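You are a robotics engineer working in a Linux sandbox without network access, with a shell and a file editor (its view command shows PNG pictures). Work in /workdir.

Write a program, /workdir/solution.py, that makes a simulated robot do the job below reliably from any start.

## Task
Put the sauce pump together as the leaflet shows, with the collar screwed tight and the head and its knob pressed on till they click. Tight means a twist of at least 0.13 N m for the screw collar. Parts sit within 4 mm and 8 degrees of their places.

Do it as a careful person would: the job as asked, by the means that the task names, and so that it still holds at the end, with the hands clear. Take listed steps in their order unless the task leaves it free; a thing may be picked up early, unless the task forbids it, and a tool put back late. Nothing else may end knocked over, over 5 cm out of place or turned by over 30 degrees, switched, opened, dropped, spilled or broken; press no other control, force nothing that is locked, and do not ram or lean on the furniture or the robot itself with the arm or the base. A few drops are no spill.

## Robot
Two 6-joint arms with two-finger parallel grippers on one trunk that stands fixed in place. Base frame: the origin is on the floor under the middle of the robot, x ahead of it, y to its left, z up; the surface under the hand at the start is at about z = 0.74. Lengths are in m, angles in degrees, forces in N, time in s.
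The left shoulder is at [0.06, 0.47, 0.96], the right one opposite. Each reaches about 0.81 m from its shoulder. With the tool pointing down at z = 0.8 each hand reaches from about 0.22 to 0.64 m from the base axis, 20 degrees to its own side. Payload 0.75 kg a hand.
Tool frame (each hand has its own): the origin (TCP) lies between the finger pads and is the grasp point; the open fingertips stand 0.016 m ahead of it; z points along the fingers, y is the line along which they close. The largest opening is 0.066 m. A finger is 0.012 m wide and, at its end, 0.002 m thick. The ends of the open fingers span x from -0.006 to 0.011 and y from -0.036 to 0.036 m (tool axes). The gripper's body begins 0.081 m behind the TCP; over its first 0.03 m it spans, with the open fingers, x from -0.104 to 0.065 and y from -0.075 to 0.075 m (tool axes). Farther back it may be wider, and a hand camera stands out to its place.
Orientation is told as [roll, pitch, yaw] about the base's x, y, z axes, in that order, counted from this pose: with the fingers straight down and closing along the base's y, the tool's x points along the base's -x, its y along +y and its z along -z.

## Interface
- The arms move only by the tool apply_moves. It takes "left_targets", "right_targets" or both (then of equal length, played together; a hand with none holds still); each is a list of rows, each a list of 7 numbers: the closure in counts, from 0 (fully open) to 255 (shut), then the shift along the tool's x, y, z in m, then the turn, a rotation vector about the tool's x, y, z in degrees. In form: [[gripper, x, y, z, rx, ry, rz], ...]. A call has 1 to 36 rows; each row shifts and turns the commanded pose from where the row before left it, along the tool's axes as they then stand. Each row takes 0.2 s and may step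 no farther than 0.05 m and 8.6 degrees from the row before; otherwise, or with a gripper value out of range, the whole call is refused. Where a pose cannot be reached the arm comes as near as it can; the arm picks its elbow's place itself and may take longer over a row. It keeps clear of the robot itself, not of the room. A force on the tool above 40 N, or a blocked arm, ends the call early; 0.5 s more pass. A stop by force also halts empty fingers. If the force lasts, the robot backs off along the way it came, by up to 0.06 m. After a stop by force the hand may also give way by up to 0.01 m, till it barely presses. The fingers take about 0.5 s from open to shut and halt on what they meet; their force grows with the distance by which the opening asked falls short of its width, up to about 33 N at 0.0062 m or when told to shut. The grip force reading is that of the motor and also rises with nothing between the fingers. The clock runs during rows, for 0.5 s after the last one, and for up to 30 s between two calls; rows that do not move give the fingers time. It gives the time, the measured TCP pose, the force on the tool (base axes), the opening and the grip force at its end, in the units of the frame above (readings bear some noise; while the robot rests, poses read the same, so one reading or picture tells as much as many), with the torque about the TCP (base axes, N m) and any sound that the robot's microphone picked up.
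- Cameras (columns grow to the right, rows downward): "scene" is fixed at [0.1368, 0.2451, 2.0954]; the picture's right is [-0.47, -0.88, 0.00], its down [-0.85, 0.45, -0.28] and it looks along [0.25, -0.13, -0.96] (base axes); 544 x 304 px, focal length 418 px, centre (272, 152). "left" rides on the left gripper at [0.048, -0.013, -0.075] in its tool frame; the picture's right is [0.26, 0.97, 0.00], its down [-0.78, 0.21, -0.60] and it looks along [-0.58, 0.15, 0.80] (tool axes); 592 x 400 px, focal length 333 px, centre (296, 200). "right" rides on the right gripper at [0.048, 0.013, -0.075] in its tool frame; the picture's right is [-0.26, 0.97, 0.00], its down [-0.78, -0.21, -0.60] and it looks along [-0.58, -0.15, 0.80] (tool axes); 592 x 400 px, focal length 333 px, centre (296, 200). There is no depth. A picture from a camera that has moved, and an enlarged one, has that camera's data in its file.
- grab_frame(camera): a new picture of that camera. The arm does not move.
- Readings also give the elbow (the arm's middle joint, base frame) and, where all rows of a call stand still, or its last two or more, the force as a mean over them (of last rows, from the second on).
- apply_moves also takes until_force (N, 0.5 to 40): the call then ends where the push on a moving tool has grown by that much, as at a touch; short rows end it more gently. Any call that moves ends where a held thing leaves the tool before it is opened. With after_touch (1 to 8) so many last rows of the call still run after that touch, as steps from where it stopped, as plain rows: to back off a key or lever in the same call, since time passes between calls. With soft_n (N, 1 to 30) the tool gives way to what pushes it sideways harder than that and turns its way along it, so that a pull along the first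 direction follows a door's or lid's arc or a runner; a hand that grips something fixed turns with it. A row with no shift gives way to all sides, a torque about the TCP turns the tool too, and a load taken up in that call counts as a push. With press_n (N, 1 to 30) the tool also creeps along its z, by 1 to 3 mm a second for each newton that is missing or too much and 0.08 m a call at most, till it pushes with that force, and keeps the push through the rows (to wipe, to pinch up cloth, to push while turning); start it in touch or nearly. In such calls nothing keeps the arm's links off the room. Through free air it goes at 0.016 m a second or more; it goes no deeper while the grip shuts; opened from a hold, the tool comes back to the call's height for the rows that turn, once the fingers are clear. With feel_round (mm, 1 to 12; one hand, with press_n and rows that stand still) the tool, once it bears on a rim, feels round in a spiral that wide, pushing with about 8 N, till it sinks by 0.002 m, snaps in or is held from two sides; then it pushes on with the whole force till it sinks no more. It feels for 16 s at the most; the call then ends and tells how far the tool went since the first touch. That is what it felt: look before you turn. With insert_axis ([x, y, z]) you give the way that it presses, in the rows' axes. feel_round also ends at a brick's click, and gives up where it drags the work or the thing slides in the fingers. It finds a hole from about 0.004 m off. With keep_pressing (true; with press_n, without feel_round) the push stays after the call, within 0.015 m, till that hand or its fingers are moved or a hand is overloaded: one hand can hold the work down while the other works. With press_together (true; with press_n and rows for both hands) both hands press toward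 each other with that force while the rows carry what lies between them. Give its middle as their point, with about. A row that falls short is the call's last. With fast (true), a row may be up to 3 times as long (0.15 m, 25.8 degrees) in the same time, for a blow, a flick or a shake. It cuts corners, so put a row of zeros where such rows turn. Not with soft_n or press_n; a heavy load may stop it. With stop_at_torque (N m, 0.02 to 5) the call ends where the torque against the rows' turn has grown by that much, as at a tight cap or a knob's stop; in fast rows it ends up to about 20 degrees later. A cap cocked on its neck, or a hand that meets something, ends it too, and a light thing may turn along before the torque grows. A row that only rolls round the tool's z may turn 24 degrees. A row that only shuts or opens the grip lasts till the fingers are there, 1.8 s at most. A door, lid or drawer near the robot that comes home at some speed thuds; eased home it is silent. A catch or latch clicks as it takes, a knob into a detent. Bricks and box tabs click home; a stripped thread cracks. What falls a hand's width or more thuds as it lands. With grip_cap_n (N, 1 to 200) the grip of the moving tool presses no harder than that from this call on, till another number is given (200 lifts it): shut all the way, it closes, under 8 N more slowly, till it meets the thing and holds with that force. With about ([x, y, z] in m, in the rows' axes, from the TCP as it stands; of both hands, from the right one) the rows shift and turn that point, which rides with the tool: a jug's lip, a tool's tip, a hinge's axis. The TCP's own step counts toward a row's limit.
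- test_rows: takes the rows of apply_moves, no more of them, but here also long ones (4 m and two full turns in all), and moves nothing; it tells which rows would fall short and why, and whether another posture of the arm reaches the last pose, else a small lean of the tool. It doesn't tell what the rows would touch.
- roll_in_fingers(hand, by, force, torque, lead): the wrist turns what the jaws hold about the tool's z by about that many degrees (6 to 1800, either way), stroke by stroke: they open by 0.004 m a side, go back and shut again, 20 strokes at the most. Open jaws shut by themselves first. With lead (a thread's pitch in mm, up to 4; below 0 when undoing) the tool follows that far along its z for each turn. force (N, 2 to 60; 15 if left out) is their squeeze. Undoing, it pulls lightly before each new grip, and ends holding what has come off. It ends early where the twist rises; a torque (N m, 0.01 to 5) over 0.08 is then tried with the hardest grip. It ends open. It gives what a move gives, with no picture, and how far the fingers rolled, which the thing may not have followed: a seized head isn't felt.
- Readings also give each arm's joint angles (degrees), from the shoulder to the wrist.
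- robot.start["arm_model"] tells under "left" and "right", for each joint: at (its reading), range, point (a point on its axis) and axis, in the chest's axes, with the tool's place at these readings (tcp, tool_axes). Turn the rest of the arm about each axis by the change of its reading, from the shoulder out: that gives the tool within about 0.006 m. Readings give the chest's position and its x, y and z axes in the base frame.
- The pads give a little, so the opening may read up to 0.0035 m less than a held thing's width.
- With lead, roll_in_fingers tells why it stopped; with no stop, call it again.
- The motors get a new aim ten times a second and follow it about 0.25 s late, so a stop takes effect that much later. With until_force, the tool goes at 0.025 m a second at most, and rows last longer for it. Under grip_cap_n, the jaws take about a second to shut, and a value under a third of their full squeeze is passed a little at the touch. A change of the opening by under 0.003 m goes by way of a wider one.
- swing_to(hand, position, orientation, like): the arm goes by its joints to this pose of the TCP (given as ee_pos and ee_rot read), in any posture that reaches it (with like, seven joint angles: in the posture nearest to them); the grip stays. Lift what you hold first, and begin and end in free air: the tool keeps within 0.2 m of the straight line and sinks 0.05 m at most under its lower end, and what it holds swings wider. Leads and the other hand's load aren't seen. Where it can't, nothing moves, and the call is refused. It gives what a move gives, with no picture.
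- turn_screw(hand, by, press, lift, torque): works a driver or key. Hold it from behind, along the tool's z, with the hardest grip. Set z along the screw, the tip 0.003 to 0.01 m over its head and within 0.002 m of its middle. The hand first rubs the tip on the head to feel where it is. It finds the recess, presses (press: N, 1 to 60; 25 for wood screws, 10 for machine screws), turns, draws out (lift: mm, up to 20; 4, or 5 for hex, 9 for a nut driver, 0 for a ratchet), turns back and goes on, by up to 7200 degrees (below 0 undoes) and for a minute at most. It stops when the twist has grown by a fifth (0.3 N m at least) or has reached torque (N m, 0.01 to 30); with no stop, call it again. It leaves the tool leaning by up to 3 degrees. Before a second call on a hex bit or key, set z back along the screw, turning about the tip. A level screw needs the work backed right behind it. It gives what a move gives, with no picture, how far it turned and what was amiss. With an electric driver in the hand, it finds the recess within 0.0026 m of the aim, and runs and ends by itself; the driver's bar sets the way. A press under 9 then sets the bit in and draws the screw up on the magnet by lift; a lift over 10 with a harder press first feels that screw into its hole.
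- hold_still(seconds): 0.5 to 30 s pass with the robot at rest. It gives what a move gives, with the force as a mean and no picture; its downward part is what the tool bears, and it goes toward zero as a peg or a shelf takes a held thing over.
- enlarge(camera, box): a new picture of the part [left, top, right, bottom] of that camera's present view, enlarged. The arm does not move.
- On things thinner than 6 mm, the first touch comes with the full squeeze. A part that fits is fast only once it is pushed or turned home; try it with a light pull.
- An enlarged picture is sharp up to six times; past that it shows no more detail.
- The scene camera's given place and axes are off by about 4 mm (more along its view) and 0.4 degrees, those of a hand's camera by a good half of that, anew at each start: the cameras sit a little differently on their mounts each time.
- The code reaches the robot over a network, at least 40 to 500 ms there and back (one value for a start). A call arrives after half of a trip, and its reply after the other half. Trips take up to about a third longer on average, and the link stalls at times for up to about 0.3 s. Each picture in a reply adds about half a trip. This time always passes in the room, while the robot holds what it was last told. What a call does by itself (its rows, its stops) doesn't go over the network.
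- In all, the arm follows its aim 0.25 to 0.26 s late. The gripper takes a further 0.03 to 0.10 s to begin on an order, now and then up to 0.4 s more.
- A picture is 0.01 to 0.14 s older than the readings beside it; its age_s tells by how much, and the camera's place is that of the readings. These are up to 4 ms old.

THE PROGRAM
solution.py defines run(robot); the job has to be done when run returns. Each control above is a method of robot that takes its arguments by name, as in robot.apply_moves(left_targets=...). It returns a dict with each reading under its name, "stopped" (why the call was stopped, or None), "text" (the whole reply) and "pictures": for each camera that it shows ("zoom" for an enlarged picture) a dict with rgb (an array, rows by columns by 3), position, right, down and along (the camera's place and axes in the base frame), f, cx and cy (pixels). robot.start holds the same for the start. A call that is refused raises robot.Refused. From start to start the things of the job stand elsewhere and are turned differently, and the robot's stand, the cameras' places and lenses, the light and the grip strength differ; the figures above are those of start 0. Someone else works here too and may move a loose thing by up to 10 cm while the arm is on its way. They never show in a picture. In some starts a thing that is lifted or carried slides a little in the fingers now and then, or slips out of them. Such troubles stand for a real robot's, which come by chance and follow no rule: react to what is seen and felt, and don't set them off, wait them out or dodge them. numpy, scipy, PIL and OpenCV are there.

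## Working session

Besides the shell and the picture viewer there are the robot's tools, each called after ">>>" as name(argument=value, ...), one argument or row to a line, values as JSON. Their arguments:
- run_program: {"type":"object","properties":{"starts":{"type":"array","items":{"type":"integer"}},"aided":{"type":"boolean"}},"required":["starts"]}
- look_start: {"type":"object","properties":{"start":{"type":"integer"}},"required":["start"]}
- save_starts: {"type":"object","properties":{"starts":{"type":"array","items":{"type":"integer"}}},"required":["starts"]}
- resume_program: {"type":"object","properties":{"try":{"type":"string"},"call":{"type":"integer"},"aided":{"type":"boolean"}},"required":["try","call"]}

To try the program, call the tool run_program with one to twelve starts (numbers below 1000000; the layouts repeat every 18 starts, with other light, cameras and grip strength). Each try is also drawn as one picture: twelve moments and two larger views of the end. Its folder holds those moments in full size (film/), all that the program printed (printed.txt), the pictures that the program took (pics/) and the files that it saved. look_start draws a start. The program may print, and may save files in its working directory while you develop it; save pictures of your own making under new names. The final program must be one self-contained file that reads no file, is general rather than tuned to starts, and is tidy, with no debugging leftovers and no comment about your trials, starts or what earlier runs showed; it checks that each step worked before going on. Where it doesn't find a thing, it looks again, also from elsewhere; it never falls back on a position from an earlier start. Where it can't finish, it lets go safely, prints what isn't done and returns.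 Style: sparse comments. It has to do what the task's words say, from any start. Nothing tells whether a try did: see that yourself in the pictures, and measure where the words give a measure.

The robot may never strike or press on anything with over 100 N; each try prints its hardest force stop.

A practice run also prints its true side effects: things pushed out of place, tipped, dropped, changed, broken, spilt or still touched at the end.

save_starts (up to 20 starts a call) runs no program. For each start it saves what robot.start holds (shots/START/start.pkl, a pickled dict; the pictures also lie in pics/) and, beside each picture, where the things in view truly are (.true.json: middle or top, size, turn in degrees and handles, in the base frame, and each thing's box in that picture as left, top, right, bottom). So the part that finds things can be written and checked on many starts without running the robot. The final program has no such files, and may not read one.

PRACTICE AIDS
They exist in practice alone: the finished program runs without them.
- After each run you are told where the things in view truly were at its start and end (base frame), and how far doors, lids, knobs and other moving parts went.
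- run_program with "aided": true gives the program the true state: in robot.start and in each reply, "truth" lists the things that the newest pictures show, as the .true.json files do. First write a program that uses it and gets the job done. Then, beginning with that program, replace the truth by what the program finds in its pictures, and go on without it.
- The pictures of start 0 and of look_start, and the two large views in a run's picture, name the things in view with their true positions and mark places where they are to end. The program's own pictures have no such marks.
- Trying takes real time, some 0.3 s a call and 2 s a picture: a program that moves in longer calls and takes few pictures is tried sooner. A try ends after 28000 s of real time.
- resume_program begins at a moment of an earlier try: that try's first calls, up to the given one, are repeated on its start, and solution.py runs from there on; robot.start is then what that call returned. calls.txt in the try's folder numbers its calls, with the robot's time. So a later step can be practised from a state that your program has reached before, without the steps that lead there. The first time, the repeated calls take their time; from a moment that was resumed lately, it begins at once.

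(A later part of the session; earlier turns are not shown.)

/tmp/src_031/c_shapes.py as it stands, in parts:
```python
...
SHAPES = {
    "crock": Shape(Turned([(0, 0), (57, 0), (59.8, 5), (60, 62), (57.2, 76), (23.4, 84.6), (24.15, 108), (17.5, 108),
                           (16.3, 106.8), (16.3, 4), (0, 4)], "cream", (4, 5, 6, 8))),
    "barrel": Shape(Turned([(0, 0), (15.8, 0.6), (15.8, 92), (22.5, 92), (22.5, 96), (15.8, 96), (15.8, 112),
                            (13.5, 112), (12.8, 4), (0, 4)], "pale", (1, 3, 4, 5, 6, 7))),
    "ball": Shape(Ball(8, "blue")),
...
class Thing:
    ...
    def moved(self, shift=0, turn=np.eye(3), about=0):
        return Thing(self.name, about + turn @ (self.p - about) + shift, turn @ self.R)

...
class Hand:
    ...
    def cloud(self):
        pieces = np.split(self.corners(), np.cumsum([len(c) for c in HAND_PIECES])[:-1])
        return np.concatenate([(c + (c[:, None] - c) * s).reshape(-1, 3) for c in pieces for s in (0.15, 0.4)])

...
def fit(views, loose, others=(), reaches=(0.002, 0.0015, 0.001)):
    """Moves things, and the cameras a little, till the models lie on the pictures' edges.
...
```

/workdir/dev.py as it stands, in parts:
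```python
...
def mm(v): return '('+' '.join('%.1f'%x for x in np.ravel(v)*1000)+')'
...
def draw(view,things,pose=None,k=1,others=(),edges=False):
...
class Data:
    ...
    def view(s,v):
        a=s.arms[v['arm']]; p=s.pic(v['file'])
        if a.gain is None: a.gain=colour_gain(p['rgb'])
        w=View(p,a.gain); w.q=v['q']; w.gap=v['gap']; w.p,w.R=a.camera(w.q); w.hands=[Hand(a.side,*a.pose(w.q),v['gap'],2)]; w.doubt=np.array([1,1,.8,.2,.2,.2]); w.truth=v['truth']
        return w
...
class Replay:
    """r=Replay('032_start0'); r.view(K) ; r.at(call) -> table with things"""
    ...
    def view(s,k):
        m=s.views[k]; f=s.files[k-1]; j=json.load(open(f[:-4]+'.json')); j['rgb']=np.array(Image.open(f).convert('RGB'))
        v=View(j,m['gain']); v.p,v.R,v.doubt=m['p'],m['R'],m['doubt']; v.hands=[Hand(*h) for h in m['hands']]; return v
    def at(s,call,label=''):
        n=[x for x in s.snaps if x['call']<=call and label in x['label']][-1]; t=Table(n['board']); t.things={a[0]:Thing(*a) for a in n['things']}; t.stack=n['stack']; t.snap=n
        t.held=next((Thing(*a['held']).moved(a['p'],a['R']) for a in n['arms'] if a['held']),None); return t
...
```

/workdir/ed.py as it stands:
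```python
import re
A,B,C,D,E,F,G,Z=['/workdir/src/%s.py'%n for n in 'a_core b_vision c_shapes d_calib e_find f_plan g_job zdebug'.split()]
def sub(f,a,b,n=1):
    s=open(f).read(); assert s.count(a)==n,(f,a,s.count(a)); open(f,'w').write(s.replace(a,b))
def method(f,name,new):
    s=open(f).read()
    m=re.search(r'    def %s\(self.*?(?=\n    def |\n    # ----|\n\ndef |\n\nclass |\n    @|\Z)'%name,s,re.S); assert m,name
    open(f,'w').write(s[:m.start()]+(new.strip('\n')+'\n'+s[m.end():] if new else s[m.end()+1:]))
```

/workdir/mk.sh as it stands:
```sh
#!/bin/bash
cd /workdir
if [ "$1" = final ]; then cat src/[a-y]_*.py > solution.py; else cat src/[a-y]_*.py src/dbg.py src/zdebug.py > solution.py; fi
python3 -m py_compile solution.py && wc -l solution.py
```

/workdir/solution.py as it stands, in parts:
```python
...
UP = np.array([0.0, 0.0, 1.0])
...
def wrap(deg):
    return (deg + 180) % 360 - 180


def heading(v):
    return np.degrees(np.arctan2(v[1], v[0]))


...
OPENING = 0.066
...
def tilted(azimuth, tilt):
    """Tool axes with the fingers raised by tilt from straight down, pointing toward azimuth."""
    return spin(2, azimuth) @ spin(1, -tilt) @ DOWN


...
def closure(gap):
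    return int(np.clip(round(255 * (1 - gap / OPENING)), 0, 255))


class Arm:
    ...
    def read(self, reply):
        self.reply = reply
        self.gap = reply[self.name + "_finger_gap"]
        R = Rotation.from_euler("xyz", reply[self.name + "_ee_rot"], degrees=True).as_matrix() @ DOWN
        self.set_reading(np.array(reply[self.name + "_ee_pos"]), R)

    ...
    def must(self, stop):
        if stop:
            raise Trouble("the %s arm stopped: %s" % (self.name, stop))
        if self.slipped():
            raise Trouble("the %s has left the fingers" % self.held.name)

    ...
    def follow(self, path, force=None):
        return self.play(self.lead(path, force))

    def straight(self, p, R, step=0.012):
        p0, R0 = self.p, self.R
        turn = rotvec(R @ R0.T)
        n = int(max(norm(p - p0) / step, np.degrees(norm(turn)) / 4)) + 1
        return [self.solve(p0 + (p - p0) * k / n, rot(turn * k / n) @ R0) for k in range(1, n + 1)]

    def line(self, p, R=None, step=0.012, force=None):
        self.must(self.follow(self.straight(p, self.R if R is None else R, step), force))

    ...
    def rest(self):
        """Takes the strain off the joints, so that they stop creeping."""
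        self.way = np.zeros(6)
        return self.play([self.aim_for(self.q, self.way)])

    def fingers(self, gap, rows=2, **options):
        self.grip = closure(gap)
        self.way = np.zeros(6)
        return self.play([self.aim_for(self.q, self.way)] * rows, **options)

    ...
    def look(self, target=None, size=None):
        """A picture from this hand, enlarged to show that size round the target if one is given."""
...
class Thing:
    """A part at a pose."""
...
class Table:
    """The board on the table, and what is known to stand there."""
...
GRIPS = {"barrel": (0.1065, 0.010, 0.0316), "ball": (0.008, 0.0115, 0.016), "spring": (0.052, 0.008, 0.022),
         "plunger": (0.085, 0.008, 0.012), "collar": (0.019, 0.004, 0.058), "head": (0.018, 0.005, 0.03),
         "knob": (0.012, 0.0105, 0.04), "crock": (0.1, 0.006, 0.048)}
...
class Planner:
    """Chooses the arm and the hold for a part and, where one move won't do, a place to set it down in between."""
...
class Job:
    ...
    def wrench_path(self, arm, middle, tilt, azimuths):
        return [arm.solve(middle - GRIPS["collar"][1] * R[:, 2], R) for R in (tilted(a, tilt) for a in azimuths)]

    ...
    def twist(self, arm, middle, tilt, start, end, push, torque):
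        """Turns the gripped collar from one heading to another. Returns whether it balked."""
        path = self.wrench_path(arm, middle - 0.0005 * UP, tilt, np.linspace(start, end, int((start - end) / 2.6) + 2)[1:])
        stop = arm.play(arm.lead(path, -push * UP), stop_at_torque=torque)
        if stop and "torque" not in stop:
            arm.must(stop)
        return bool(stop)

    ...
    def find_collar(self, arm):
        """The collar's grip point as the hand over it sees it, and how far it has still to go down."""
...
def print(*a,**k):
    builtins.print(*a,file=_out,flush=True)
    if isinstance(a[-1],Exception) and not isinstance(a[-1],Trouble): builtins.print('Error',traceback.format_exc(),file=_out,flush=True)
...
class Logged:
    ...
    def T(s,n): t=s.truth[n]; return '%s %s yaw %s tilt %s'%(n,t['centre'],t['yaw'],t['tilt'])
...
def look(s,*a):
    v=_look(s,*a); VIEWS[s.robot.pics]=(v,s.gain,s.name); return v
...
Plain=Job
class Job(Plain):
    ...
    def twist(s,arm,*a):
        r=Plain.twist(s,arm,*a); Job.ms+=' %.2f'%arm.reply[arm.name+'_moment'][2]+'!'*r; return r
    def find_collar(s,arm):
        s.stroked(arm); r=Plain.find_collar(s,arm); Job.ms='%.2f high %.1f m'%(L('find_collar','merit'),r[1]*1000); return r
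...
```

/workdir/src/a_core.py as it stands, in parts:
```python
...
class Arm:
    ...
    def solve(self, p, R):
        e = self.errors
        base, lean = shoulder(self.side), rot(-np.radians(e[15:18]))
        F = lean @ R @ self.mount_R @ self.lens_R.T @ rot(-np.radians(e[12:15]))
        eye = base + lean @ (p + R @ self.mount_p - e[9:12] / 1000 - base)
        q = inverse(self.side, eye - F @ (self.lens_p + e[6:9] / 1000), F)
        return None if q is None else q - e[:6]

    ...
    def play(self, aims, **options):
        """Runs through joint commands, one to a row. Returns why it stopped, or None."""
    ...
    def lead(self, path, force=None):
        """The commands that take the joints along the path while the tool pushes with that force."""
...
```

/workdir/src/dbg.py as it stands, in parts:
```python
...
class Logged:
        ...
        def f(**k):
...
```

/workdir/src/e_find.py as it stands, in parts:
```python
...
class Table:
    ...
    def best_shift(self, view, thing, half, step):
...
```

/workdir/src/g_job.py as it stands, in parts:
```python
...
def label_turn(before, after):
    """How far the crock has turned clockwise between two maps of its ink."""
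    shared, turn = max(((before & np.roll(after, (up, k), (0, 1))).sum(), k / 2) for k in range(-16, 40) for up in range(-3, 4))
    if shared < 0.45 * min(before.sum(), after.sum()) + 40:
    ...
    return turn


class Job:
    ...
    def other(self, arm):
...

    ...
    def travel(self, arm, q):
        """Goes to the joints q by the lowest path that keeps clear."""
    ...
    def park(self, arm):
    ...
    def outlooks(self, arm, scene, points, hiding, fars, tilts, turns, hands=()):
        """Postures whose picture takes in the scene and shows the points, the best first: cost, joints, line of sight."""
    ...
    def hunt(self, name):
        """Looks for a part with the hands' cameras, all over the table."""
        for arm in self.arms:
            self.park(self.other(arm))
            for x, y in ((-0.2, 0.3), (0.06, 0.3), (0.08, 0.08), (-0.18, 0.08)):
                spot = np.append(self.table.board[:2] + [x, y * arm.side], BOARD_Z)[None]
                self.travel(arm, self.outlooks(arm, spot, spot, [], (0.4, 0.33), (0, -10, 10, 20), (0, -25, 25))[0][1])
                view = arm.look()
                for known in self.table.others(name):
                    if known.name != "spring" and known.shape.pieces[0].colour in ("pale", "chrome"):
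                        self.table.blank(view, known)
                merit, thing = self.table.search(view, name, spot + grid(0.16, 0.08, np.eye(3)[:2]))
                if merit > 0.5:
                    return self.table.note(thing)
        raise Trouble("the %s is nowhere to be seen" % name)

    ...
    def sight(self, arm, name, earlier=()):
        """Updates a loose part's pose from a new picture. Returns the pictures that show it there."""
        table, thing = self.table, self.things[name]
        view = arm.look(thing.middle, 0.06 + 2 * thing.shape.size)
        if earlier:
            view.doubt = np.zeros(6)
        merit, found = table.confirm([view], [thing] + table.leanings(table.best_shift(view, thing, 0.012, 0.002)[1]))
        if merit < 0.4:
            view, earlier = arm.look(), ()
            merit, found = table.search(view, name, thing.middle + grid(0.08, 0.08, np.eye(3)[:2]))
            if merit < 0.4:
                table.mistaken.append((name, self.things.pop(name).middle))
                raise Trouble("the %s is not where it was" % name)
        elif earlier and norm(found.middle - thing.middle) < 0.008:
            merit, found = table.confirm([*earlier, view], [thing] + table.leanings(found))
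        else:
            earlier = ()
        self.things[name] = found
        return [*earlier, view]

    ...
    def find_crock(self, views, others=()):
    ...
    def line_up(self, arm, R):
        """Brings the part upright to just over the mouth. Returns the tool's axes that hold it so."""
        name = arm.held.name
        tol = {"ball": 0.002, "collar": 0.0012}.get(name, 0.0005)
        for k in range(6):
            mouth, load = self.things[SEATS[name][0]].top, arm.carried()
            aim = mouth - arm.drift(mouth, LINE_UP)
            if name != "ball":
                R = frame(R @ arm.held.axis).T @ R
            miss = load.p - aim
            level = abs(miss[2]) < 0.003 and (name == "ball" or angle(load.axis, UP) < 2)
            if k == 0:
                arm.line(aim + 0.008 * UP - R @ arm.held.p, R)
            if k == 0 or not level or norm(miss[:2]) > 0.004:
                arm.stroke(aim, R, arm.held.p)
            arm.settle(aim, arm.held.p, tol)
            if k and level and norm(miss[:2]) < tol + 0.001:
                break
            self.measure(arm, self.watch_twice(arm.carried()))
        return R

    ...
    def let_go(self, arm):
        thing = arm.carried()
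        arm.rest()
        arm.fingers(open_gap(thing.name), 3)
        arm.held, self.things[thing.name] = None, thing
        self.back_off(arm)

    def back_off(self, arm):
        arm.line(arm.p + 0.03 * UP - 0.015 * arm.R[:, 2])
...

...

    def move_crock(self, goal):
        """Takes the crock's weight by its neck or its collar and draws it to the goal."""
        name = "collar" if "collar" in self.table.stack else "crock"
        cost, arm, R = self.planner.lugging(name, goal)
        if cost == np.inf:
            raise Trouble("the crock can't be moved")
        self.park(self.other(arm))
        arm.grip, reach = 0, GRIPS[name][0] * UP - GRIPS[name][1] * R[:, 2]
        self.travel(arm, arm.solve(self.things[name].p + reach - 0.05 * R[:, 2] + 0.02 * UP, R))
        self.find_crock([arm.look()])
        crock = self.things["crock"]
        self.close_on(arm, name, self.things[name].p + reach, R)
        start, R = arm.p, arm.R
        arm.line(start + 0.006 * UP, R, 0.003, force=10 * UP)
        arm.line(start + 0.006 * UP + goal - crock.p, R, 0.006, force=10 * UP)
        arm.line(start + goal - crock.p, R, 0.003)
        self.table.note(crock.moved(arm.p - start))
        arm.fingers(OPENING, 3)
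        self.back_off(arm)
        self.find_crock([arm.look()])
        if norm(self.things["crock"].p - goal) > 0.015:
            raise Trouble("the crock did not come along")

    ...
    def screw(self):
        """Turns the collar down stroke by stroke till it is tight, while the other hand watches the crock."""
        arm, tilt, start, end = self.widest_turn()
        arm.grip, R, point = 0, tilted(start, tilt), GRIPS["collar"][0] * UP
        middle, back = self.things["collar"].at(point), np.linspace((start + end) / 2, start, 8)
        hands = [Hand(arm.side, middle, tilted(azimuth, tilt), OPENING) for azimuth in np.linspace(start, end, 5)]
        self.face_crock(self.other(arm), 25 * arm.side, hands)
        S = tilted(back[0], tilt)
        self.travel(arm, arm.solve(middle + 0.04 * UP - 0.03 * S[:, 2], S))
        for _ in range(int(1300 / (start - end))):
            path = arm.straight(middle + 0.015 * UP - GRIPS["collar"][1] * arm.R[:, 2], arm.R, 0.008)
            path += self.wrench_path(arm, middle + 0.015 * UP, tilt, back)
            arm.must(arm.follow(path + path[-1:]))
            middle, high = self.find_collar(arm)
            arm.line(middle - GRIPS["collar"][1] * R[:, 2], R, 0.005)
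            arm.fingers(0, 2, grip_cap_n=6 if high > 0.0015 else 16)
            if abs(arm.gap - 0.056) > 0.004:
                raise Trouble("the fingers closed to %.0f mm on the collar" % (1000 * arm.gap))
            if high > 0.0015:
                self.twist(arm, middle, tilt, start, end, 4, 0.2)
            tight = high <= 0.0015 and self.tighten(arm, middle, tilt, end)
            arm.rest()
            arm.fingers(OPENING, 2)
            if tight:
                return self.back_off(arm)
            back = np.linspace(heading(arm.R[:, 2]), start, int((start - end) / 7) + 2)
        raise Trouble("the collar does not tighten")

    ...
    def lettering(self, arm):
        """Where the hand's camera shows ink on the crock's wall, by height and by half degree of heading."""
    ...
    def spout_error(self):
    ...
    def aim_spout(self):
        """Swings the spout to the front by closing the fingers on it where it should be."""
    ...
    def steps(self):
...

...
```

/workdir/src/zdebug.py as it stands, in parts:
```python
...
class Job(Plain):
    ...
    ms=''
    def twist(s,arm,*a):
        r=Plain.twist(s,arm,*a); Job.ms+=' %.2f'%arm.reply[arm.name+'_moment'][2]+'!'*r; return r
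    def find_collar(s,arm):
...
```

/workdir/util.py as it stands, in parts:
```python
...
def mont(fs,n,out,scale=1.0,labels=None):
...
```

```bash
cd /workdir && cat > mkres.py <<'EOF'
# usage: mkres.py RUN CALL experiment.py  -> solution.py that rebuilds the job's state and calls experiment(job)
import sys,pickle,base64,zlib,subprocess,numpy as np
run,call,exp=sys.argv[1],int(sys.argv[2]),sys.argv[3]
subprocess.run(['./mk.sh'],stdout=subprocess.DEVNULL)
V,S=pickle.load(open('runs/%s/state.pkl'%run,'rb')); sn=[s for s in S if s['call']<=call][-1]
st=pickle.load(open('shots/%s/start.pkl'%run.split('start')[1],'rb'))
for p in st['pictures'].values(): p['rgb']=np.zeros_like(p['rgb'])
L=pickle.load(open('runs/%s/log.pkl'%run,'rb')); last=[r for n,k,r in L[:call] if 'left_ee_pos' in r][-1]
gains={v['arm']:v['gain'] for v in V.values()}
blob=base64.b64encode(zlib.compress(pickle.dumps((sn,st,last,gains)))).decode()
print('snapshot',sn['call'],sn['label'],sn['stack'])
open('solution.py','a').write('''
import base64,zlib
def plain_run(robot):
    sn,st,last,gains=pickle.loads(zlib.decompress(base64.b64decode(%r)))
    robot.start=st; j=Job(robot); t=j.table=Table(sn['board']); t.things.update({a[0]:Thing(*a) for a in sn['things']}); t.stack=sn['stack']
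    j.things=t.things; j.planner=Planner(t,j.arms); j.planner.front=sn['front']; robot.truth=dict(sn['truth'])
    for a,s in zip(j.arms,sn['arms']):
        a.errors,a.mount_p,a.calibrated,a.gain=s['errors'],s['mount_p'],True,gains[a.name]; a.read(last); a.aim=a.q; a.adrift=True
        a.held=s['held'] and Thing(*s['held']); a.grip=255 if a.held else closure(a.gap)
    experiment(j)
'''%blob+open(exp).read())
EOF
cat > x1.py <<'EOF'
def experiment(j):
    arm=j.arms[0]; tilt,start,end=45,8,-79; R=tilted(start,tilt); T=j.robot.truth
    def rel(): return '%.0f/%.0f %s'%(wrap(T['crock']['yaw']-T['collar']['yaw']),T['crock']['yaw'],T['crock']['centre'][:2])
    for cap in (6,6,4,8,12,16):
        middle,high=j.find_collar(arm); print('cap',cap,'high',high,rel())
        arm.line(middle-GRIPS['collar'][1]*R[:,2],R,0.005); arm.fingers(0,2,grip_cap_n=cap)
        for k in range(12):
            now=heading(arm.R[:,2]); c0=T['crock']['yaw']
            b=Plain.twist(j,arm,middle,tilt,now,max(now-7,end),4,0.5); j.arms[1].look(j.things['crock'].middle,.17)
            print('  h%.0f m%.2f gf%.0f Fz%.0f %s %s'%(heading(arm.R[:,2]),arm.reply['left_moment'][2],arm.reply['left_gripper_force'],arm.reply['left_wrist_force'][2],rel(),'!'*b))
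            if abs(T['crock']['yaw']-c0)>4 and k>1: break
        arm.rest(); arm.fingers(OPENING,2)
        back=np.linspace(heading(arm.R[:,2]),start,14)
        path=arm.straight(middle+0.015*UP-GRIPS['collar'][1]*arm.R[:,2],arm.R,0.008)+j.wrench_path(arm,middle+0.015*UP,tilt,back)
        arm.must(arm.follow(path+path[-1:]))
EOF
python3 mkres.py 049_start101 327 x1.py
```

```text
snapshot 327  stroke ['crock', 'barrel', 'ball', 'spring', 'plunger', 'collar']
```

>>> resume_program(
  try="049_start101",
  call=327,
  aided=true,
)

```text
start 101: the program ran to its end; ended at 899 s after 62 calls; force stops 0; side effects: none; picture: runs/051_start101/film.png
truly, at the start (base frame, m): pump barrel middle [0.611, 0.293, 0.806], turned -165.0 degrees; valve ball middle [0.557, 0.193, 0.758], turned -50.0 degrees; pump spring middle [0.346, 0.195, 0.77], turned -95.0 degrees; pump plunger middle [0.535, 0.25, 0.8], turned -90.0 degrees; screw collar middle [0.567, -0.241, 0.771], turned -22.0 degrees; pump head middle [0.414, -0.115, 0.768], turned -161.0 degrees; push knob middle [0.402, 0.039, 0.76], turned 18.0 degrees; sauce crock middle [0.505, 0.01, 0.804], turned -90.0 degrees; green prep board middle [0.535, 0.01, 0.749], turned -90.0 degrees
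truly, at the end (base frame, m): pump plunger middle [0.491, 0.013, 0.888], turned -99.0 degrees; screw collar middle [0.492, 0.013, 0.862], turned -92.0 degrees; pump head middle [0.414, -0.115, 0.768], turned -161.0 degrees; push knob middle [0.402, 0.04, 0.76], turned 18.0 degrees; sauce crock middle [0.492, 0.013, 0.804], turned -103.0 degrees; green prep board middle [0.535, 0.011, 0.749], turned -90.0 degrees; leaflet middle [0.812, 0.026, 0.873], turned -90.0 degrees; brown drumette middle [0.47, -0.438, 0.758], turned -176.0 degrees
```

```bash
cd /workdir && cat runs/051_start101/dbg.txt | cut -c1-160; ls runs/051_start101 | head; grep -i "crack\|heard" runs/051_start101/*.txt | head -3
```

```text
cap 6 high 0.00047611459097582354 -58/-91 [0.503, 0.011]
  h1 m0.13 gf5 Fz3 -49/-91 [0.503, 0.011] 
  h-6 m0.08 gf5 Fz2 -43/-91 [0.503, 0.011] 
  h-13 m0.09 gf5 Fz1 -35/-91 [0.503, 0.011] 
  h-20 m0.13 gf5 Fz0 -28/-91 [0.503, 0.011] 
  h-27 m0.07 gf5 Fz1 -21/-91 [0.503, 0.011] 
  h-34 m0.21 gf5 Fz2 -16/-91 [0.503, 0.011] 
  h-40 m0.28 gf8 Fz2 -13/-91 [0.503, 0.011] 
  h-47 m0.09 gf6 Fz0 -13/-91 [0.503, 0.011] 
  h-54 m0.14 gf5 Fz3 -13/-91 [0.503, 0.011] 
  h-62 m-0.01 gf5 Fz3 -13/-91 [0.503, 0.011] 
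  h-69 m0.30 gf7 Fz2 -12/-91 [0.503, 0.011] 
  h-76 m0.31 gf6 Fz3 -12/-91 [0.503, 0.012] 
[31 p13]  stroke 0.79 high 0.5 m [0.503, 0.011] -91.0 12.0
cap 6 high -0.0002012932151263247 -12/-91 [0.503, 0.011]
  h1 m0.11 gf5 Fz2 -12/-91 [0.503, 0.012] 
  h-6 m0.24 gf7 Fz1 -12/-91 [0.503, 0.012] 
  h-13 m0.34 gf6 Fz-0 -12/-92 [0.502, 0.012] 
  h-21 m0.44 gf7 Fz0 -11/-94 [0.501, 0.012] 
  h-28 m0.27 gf7 Fz1 -11/-97 [0.498, 0.012] 
  h-35 m0.24 gf4 Fz0 -11/-99 [0.496, 0.013] 
  h-42 m0.01 gf4 Fz-0 -11/-103 [0.493, 0.013] 
  h-50 m0.11 gf5 Fz0 -11/-103 [0.493, 0.014] 
  h-59 m0.17 gf4 Fz2 -12/-104 [0.493, 0.014] 
  h-67 m0.24 gf5 Fz1 -12/-104 [0.493, 0.014] 
  h-75 m0.30 gf4 Fz3 -12/-105 [0.492, 0.014] 
  h-80 m0.18 gf6 Fz4 -11/-105 [0.492, 0.015] 
[61 p26]  stroke 0.79 high -0.2 m [0.492, 0.013] -103.0 11.0
Traceback (most recent call last):
  File "solution.py", line 2189, in run
    try: plain_run(robot)
         ~~~~~~~~~^^^^^^^
  File "solution.py", line 2202, in plain_run
    experiment(j)
    ~~~~~~~~~~^^^
  File "solution.py", line 2207, in experiment
    middle,high=j.find_collar(arm); print('cap',cap,'high',high,rel())
                ~~~~~~~~~~~~~^^^^^
  File "solution.py", line 2158, in find_collar
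    s.stroked(arm); r=Plain.find_collar(s,arm); Job.ms='%.2f high %.1f m'%(L('find_collar','merit'),r[1]*1000); return r
                      ~~~~~~~~~~~~~~~~~^^^^^^^
  File "solution.py", line 2111, in w
    sys.setprofile(once); return fn(*a,**k)
                                 ~~^^^^^^^^
  File "solution.py", line 1878, in find_collar
    raise Trouble("the collar is not where it was")
<run_path>.Trouble: the collar is not where it was

END calls 62 pics 27 real 238 cpu 4
calls.txt
dbg.txt
film
film.png
log.pkl
pics
printed.txt
solution.py
state.pkl
```

```bash
cd /workdir && python3 - <<'EOF'
from ed import *
method(G,'twist','''
    def twist(self, arm, middle, tilt, start, end, **options):
        """Turns the gripped collar from one heading to another, pressing on it. Returns the moment against that."""
        path = self.wrench_path(arm, middle - 0.0005 * UP, tilt, np.linspace(start, end, int((start - end) / 2.6) + 2)[1:])
        stop = arm.play(arm.lead(path, -4 * UP), **options)
        if stop and "torque" not in stop:
            arm.must(stop)
        return arm.reply[arm.name + "_moment"][2]
''')
method(G,'tighten','''
    def tighten(self, arm, middle, tilt, end, idle, signs):
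        """A stroke in short steps. Returns whether the collar holds against the hand, step after step.

        The signs of that are a moment well above the idle one, and the crock turning along, which takes 0.3 N m."""
        inks = [self.lettering(self.other(arm))]
        while heading(arm.R[:, 2]) - end > 3 and len(inks) < 20:
            now, grip = heading(arm.R[:, 2]), 6 if len(inks) < 3 else 10
            twist = self.twist(arm, middle, tilt, now, max(now - 7, end), stop_at_torque=0.5, grip_cap_n=grip) - idle
            inks.append(self.lettering(self.other(arm)))
            dragged = label_turn(inks[-3:][0], inks[-1]) > 3
            signs.append(sum([twist > 0.14, twist > 0.34, dragged]))
            if dragged or sum(signs[-6:]) > 2:
                break
        return sum(signs[-6:]) > 2
''')
sub(G,"""        for _ in range(int(1300 / (start - end))):
""","""        idle, signs = [0.1], []
        for _ in range(int(1400 / (start - end))):
""")
sub(G,"grip_cap_n=6 if high > 0.0015 else 16)","grip_cap_n=6)")
sub(G,"""                self.twist(arm, middle, tilt, start, end, 4, 0.2)
            tight = high <= 0.0015 and self.tighten(arm, middle, tilt, end)
""","""                idle.append(self.twist(arm, middle, tilt, start, end, stop_at_torque=0.2))
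            tight = high <= 0.0015 and self.tighten(arm, middle, tilt, end, max(np.median(idle), 0.1), signs)
""")
sub(Z,"""    def twist(s,arm,*a):
        r=Plain.twist(s,arm,*a); Job.ms+=' %.2f'%arm.reply[arm.name+'_moment'][2]+'!'*r; return r""","""    def twist(s,arm,*a,**k):
        r=Plain.twist(s,arm,*a,**k); Job.ms+=' %.2f'%r+'!'*arm.adrift; return r""")
EOF
grep -v "in hand\|measure" runs/049_start103/dbg.txt | sed -n '/ front 166/,$p' | cut -c1-190
```

```text
[350 p106]  front 166.0 [135. 197.] -104.0 19.0 err(2.5 -8.8 -0.5) tilt 0/0
[353 p107]  sight head right 1 0.80 err(2.1 -8.5 -0.1) tilt 0/0 yaw 130/129
[355 p108]  sight head right 2 0.81 err(2.2 -7.8 -0.8) tilt 0/0 yaw 129/129
[359 p108]  grasp head tilt 37 cost 2.4 gap 29.1 [ 61.  44.  77. -37.  64. 114.]
[383 p114]  enter True (0.2 0.3 4.7) (-0.0 -0.1 -4.0) 
   [387] {'heard': 'snap'}
[387 p114]  lowered head (-2.8 -0.9 1.8) [0.4, -2.2, 7.9] snap sep 52
[392 p115] CHECK head True 0.62 high 1.1 true (-1.1 -0.3 136.0) t1 crock 0.87 err(1.9 -8.8 -0.4) tilt 0/0
[395 p116]  sight knob right 1 0.87 err(4.3 -6.2 -1.4) tilt 0/0
[398 p118]  sight knob right 1 0.87 err(4.8 -6.1 -0.6) tilt 0/0
trouble: no way to grip the knob
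[410 p128] survey cro(1.9 -8.8 -0.4) kno(4.8 -6.1 -0.6) bar(1.3 -8.7 -0.5) plu(0.9 -9.0 -0.6) col(0.4 -7.1 -0.2) hea(0.8 -8.2 0.3)
[422 p130]  moved crock [0.4647 0.0356 0.7496] [0.4625 0.0423 0.7496] err(1.3 -8.7 -0.4) tilt 0/0 -105.0
trouble: the crock is not where it was
[434 p140] survey cro(1.3 -8.7 -0.4) kno(4.8 -6.1 -0.6) bar(-36.3 33.4 -0.5) plu(1.3 -8.9 -0.6) col(-0.2 -7.0 -0.2) hea(0.2 -8.2 0.3)
[436 p141]  sight knob right 1 0.87 err(4.6 -7.3 -1.4) tilt 0/0
[438 p142]  sight knob right 2 0.83 err(4.6 -8.1 -0.9) tilt 0/0
[444 p142]  grasp knob tilt 47 cost 6.6 gap 38.8 [ 37.  60.  50. -13.  24.  28.]
[453 p143]  set down knob [ 0.537  -0.1189  0.75  ] lean 0
[466 p145]  moved crock [0.5001 0.0002 0.7496] [0.4909 0.0096 0.7496] err(2.7 -8.3 -0.4) tilt 0/0 -104.0
trouble: the crock is not where it was
[478 p155] survey cro(2.7 -8.3 -0.4) bar(-7.9 0.7 -0.5) plu(2.7 -8.6 -0.6) col(1.2 -6.7 -0.2) hea(1.6 -7.8 0.3) kno(2.7 -8.6 0.1)
[480 p156]  sight knob right 1 0.86 err(4.5 -6.6 -1.4) tilt 0/0
[482 p157]  sight knob right 2 0.88 err(3.3 -7.1 -1.5) tilt 0/0
[486 p157]  grasp knob tilt 32 cost 0.9 gap 38.4 [ 29.  43.  77.  36.  38. -55.]
[495 p158]  set down knob [ 0.477  -0.1189  0.75  ] lean 0
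[512 p160]  moved crock [0.5001 0.0002 0.7496] [ 0.4918 -0.0069  0.7496] err(2.6 -8.8 -0.4) tilt 0/0 -105.0
[514 p161]  front 165.5 [134. 196.] -105.0 18.0 err(2.5 -8.9 -0.4) tilt 0/0
[517 p162]  sight knob right 1 0.85 err(4.4 -5.9 -1.5) tilt 0/0
[519 p163]  sight knob right 2 0.87 err(2.8 -6.2 -2.0) tilt 0/0
[523 p163]  grasp knob tilt 32 cost 1.1 gap 38.4 [ 31.  36.  90.  45.  37. -72.]
[544 p169]  enter True (-0.3 0.1 4.9) (-0.3 0.2 -6.8) 
   [545] {'heard': 'snap'}
[545 p169]  lowered knob (-0.9 -0.4 1.2) [7.9, 6.3, 4.0] snap sep 73
[551 p170] CHECK knob True 0.83 high -0.7 true (0.0 0.0 155.0) t1 crock 0.89 err(2.2 -9.1 -0.4) tilt 0/0
[556 p172]  spout -10.2 0.61 err(1.5 -8.5 -0.4) tilt 1/1 yaw 176/176
[570 p174]  spout -1.1 0.57 err(2.0 -7.9 -0.3) tilt 0/1 yaw 167/166
END calls 571 pics 174 real 2003 cpu 218
```

```bash
cd /workdir && grep -v "in hand\|measure" runs/049_start104/dbg.txt | sed -n '/ front 169/,/CHECK head/p' | cut -c1-190; cat > an69.py <<'EOF'
exec(open('dev.py').read())
r=Replay('049_start103'); ims=[]
for call,k in ((422,130),(466,145),(512,160)):
    t=r.at(call,'moved'); v=r.view(k); ims.append(draw(v,[x for n,x in t.things.items() if n in t.stack]))
    c=t.things['crock']; print(t.best_shift(v,c,.024,.002)[0],mm(t.best_shift(v,c,.024,.002)[1].p-c.p))
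    for g in (c,t.best_shift(v,c,.024,.002)[1]):
        (f,),(s,)=fit([v],[(g,g.top,[2,2,.3,.1,.1,0])],[x.moved(g.p-c.p) for n,x in t.things.items() if n in t.stack[1:]],(.004,.002,.001)); print('  ',s,mm(f.p-c.p))
mont(ims,3,'pics/m1.png')
EOF
python3 an69.py
```

```text
[342 p95]  front 169.75 [138. 201.] -100.0 104.0 err(2.0 -2.1 -0.3) tilt 0/0
[345 p96]  sight head right 1 0.84 err(2.8 -2.5 0.0) tilt 0/0 yaw 91/91
[348 p98]  sight head right 1 0.40 err(74.2 -261.7 -15.3) tilt 169/0 yaw -34/88
trouble: no way to grip the head
[356 p104] survey cro(2.0 -2.1 -0.3) kno(1.8 -2.9 -0.1) hea(3.3 -3.2 -0.0) bar(2.2 -1.5 -0.1) plu(2.0 -2.4 0.2) col(2.2 -2.3 0.7)
[358 p105]  sight head right 1 0.81 err(2.5 -3.2 0.1) tilt 0/0 yaw 89/88
[360 p106]  sight head right 2 0.71 err(3.3 -2.5 -0.8) tilt 0/0 yaw 89/88
[367 p106]  grasp head tilt 37 cost 2.8 gap 29.0 [ 53.  44.  75. -32.  82. 132.]
[392 p112]  enter True (-0.3 0.3 6.7) (-1.2 -0.3 -5.2) 
   [395] {'heard': 'snap'}
[395 p112]  lowered head (-1.9 0.4 1.2) [-1.4, -3.8, 10.9] snap sep 52
[401 p113] CHECK head True 0.7 high 0.3 true (-1.0 0.4 136.0) t1 crock 0.90 err(0.5 -1.6 -0.2) tilt 0/0
0.2 (10.0 -22.0 0.6)
   0.0 (0.0 0.0 0.0)
   0.0 (10.0 -22.0 0.6)
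0.22393093 (24.0 -22.0 0.6)
   0.0 (0.0 0.0 0.0)
   0.0 (24.0 -22.0 0.6)
0.36874694 (20.0 24.0 0.6)
   0.36093220973134266 (-0.1 -0.4 0.0)
   0.0 (20.0 24.0 0.6)
```

View /workdir/pics/m1.png

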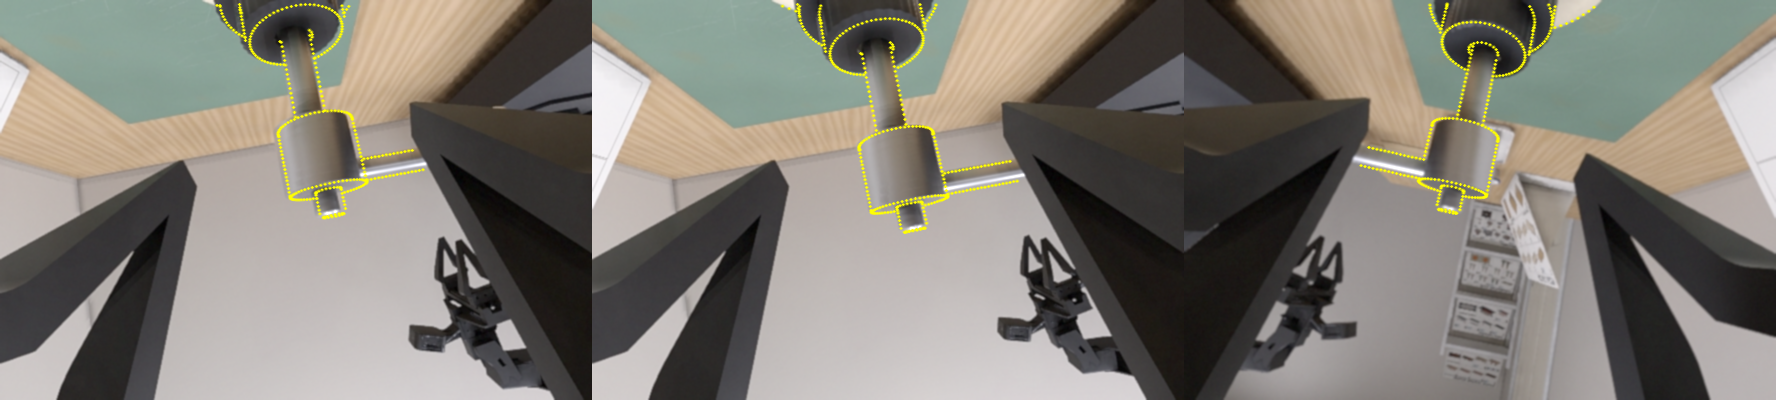

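```bash
cd /workdir && python3 - <<'EOF'
from ed import *
sub(G,"""        self.park(self.other(arm))
        arm.grip, reach = 0, GRIPS[name][0] * UP - GRIPS[name][1] * R[:, 2]
        self.travel(arm, arm.solve(self.things[name].p + reach - 0.05 * R[:, 2] + 0.02 * UP, R))
        self.find_crock([arm.look()])
        crock = self.things["crock"]
""","""        self.view_crock(arm)
        crock, reach = self.things["crock"], GRIPS[name][0] * UP - GRIPS[name][1] * R[:, 2]
        self.travel(arm, arm.solve(self.things[name].p + reach - 0.05 * R[:, 2] + 0.02 * UP, R))
""")
sub(G,"""        self.back_off(arm)
        self.find_crock([arm.look()])
""","""        self.back_off(arm)
        self.view_crock(arm)
""")
sub(G,"""    def move_crock(self, goal):""","""    def view_crock(self, arm):
        self.park(self.other(arm))
        arm.grip, points = 0, self.things["crock"].at(SHAPES["crock"].cloud[::9])
        self.travel(arm, self.outlooks(arm, points, points, [], (0.28, 0.34), (22, 12, 32), (0, -20, 20))[0][1])
        self.find_crock([arm.look()])

    def move_crock(self, goal):""")
sub(G,"""            if merit < 0.4:
                table.mistaken""","""            if merit < 0.45:
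                table.mistaken""")
sub(G,"""        for k in range(6):
            error, head = self.spout_error(), self.things["head"]
            if abs(error) < 2.5 + 0.5 * k:
                return
            way = heading(head.R[:, 0]) + np.clip(error, -24, 24)
""","""        swing = beyond = 0
        for k in range(6):
            error, head = self.spout_error(), self.things["head"]
            if abs(error) < 2.5 + 0.4 * k:
                return
            beyond = beyond + 0.7 * error if 0 < swing * np.sign(error) < 24 else 0  # The hand gives way a little.
            swing = np.clip(error + beyond, -24, 24)
            way = heading(head.R[:, 0]) + swing
""")
EOF
cat > x2.py <<'EOF'
def experiment(j):
    j.aim_spout()
EOF
python3 mkres.py 049_start104 443 x2.py
```

```text
snapshot 443  spout -8.9 0.59 ['crock', 'barrel', 'ball', 'spring', 'plunger', 'collar', 'head', 'knob']
```

```bash
cd /workdir && ls && cat x2.py && wc -l src/*.py
```

```text
__pycache__
aims.py
an1.py
an10.py
an11.py
an12.py
an13.py
an14.py
an15.py
an16.py
an17.py
an18.py
an19.py
an2.py
an20.py
an21.py
an22.py
an23.py
an24.py
an25.py
an26.py
an27.py
an28.py
an3.py
an30.py
an31.py
an32.py
an33.py
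an34.py
an35.py
an36.py
an4.py
an40.py
an41.py
an42.py
an43.py
an44.py
an45.py
an46.py
an47.py
an48.py
an49.py
an5.py
an50.py
an51.py
an52.py
an6.py
an60.py
an61.py
an62.py
an63.py
an64.py
an65.py
an66.py
an67.py
an68.py
an69.py
an7.py
an8.py
an9.py
arm0.py
arm1.py
cal.pkl
cal_rim.pkl
chk.py
dev.py
e1.py
e2.py
e3.py
e4.py
e5.py
e6.py
e7.py
e8.py
ed.py
exp_base.py
kin.py
last.py
layouts.pkl
layouts.txt
lg.py
mk.sh
mkres.py
pics
poses.pkl
rep.sh
rep2.sh
runs
sel.py
shots
solution.py
src
src_bak036
src_bak039
start0
util.py
views0.pkl
vis.py
x1.py
x2.py
x3.py
x3b.py
x4.py
x5.py
x6.py
x7.py
x8.py
x_base.py
def experiment(j):
    j.aim_spout()
   366 src/a_core.py
   145 src/b_vision.py
   274 src/c_shapes.py
    79 src/d_calib.py
    27 src/dbg.py
   184 src/e_find.py
   235 src/f_plan.py
   775 src/g_job.py
   119 src/zdebug.py
  2204 total
```

>>> resume_program(
  try="049_start104",
  call=443,
  aided=true,
)

```text
start 104: the program ran to its end; ended at 1106 s after 21 calls; force stops 0; side effects: none; picture: runs/052_start104/film.png
truly, at the start (base frame, m): pump barrel middle [0.358, 0.269, 0.796], turned -92.0 degrees; valve ball middle [0.345, -0.025, 0.748], turned -176.0 degrees; pump spring middle [0.504, 0.095, 0.78], turned 172.0 degrees; pump plunger middle [0.535, 0.25, 0.8], turned -90.0 degrees; screw collar middle [0.428, -0.302, 0.771], turned -146.0 degrees; pump head middle [0.471, -0.184, 0.768], turned -179.0 degrees; push knob middle [0.409, 0.048, 0.76], turned 178.0 degrees; sauce crock middle [0.505, 0.01, 0.804], turned -90.0 degrees; green prep board middle [0.535, 0.01, 0.749], turned -90.0 degrees
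truly, at the end (base frame, m): pump barrel middle [0.501, 0.009, 0.822], turned -166.0 degrees; pump spring middle [0.501, 0.01, 0.808], turned -171.0 degrees; pump plunger middle [0.501, 0.009, 0.888], turned -179.0 degrees; screw collar middle [0.502, 0.009, 0.862], turned 106.0 degrees; pump head middle [0.468, 0.016, 0.94], turned -101.0 degrees; push knob middle [0.5, 0.009, 0.959], turned -168.0 degrees; sauce crock middle [0.502, 0.009, 0.804], turned -112.0 degrees; green prep board middle [0.535, 0.01, 0.749], turned -90.0 degrees; yellow drumette middle [0.47, -0.499, 0.759], turned -2.0 degrees; brown drumette middle [0.47, -0.438, 0.758], turned -176.0 degrees; oblong dish middle [0.47, -0.5, 0.746], turned 180.0 degrees; red drumette middle [0.47, -0.562, 0.758], turned 176.0 degrees; dip tub middle [0.51, -0.7, 0.756], turned -90.0 degrees
```

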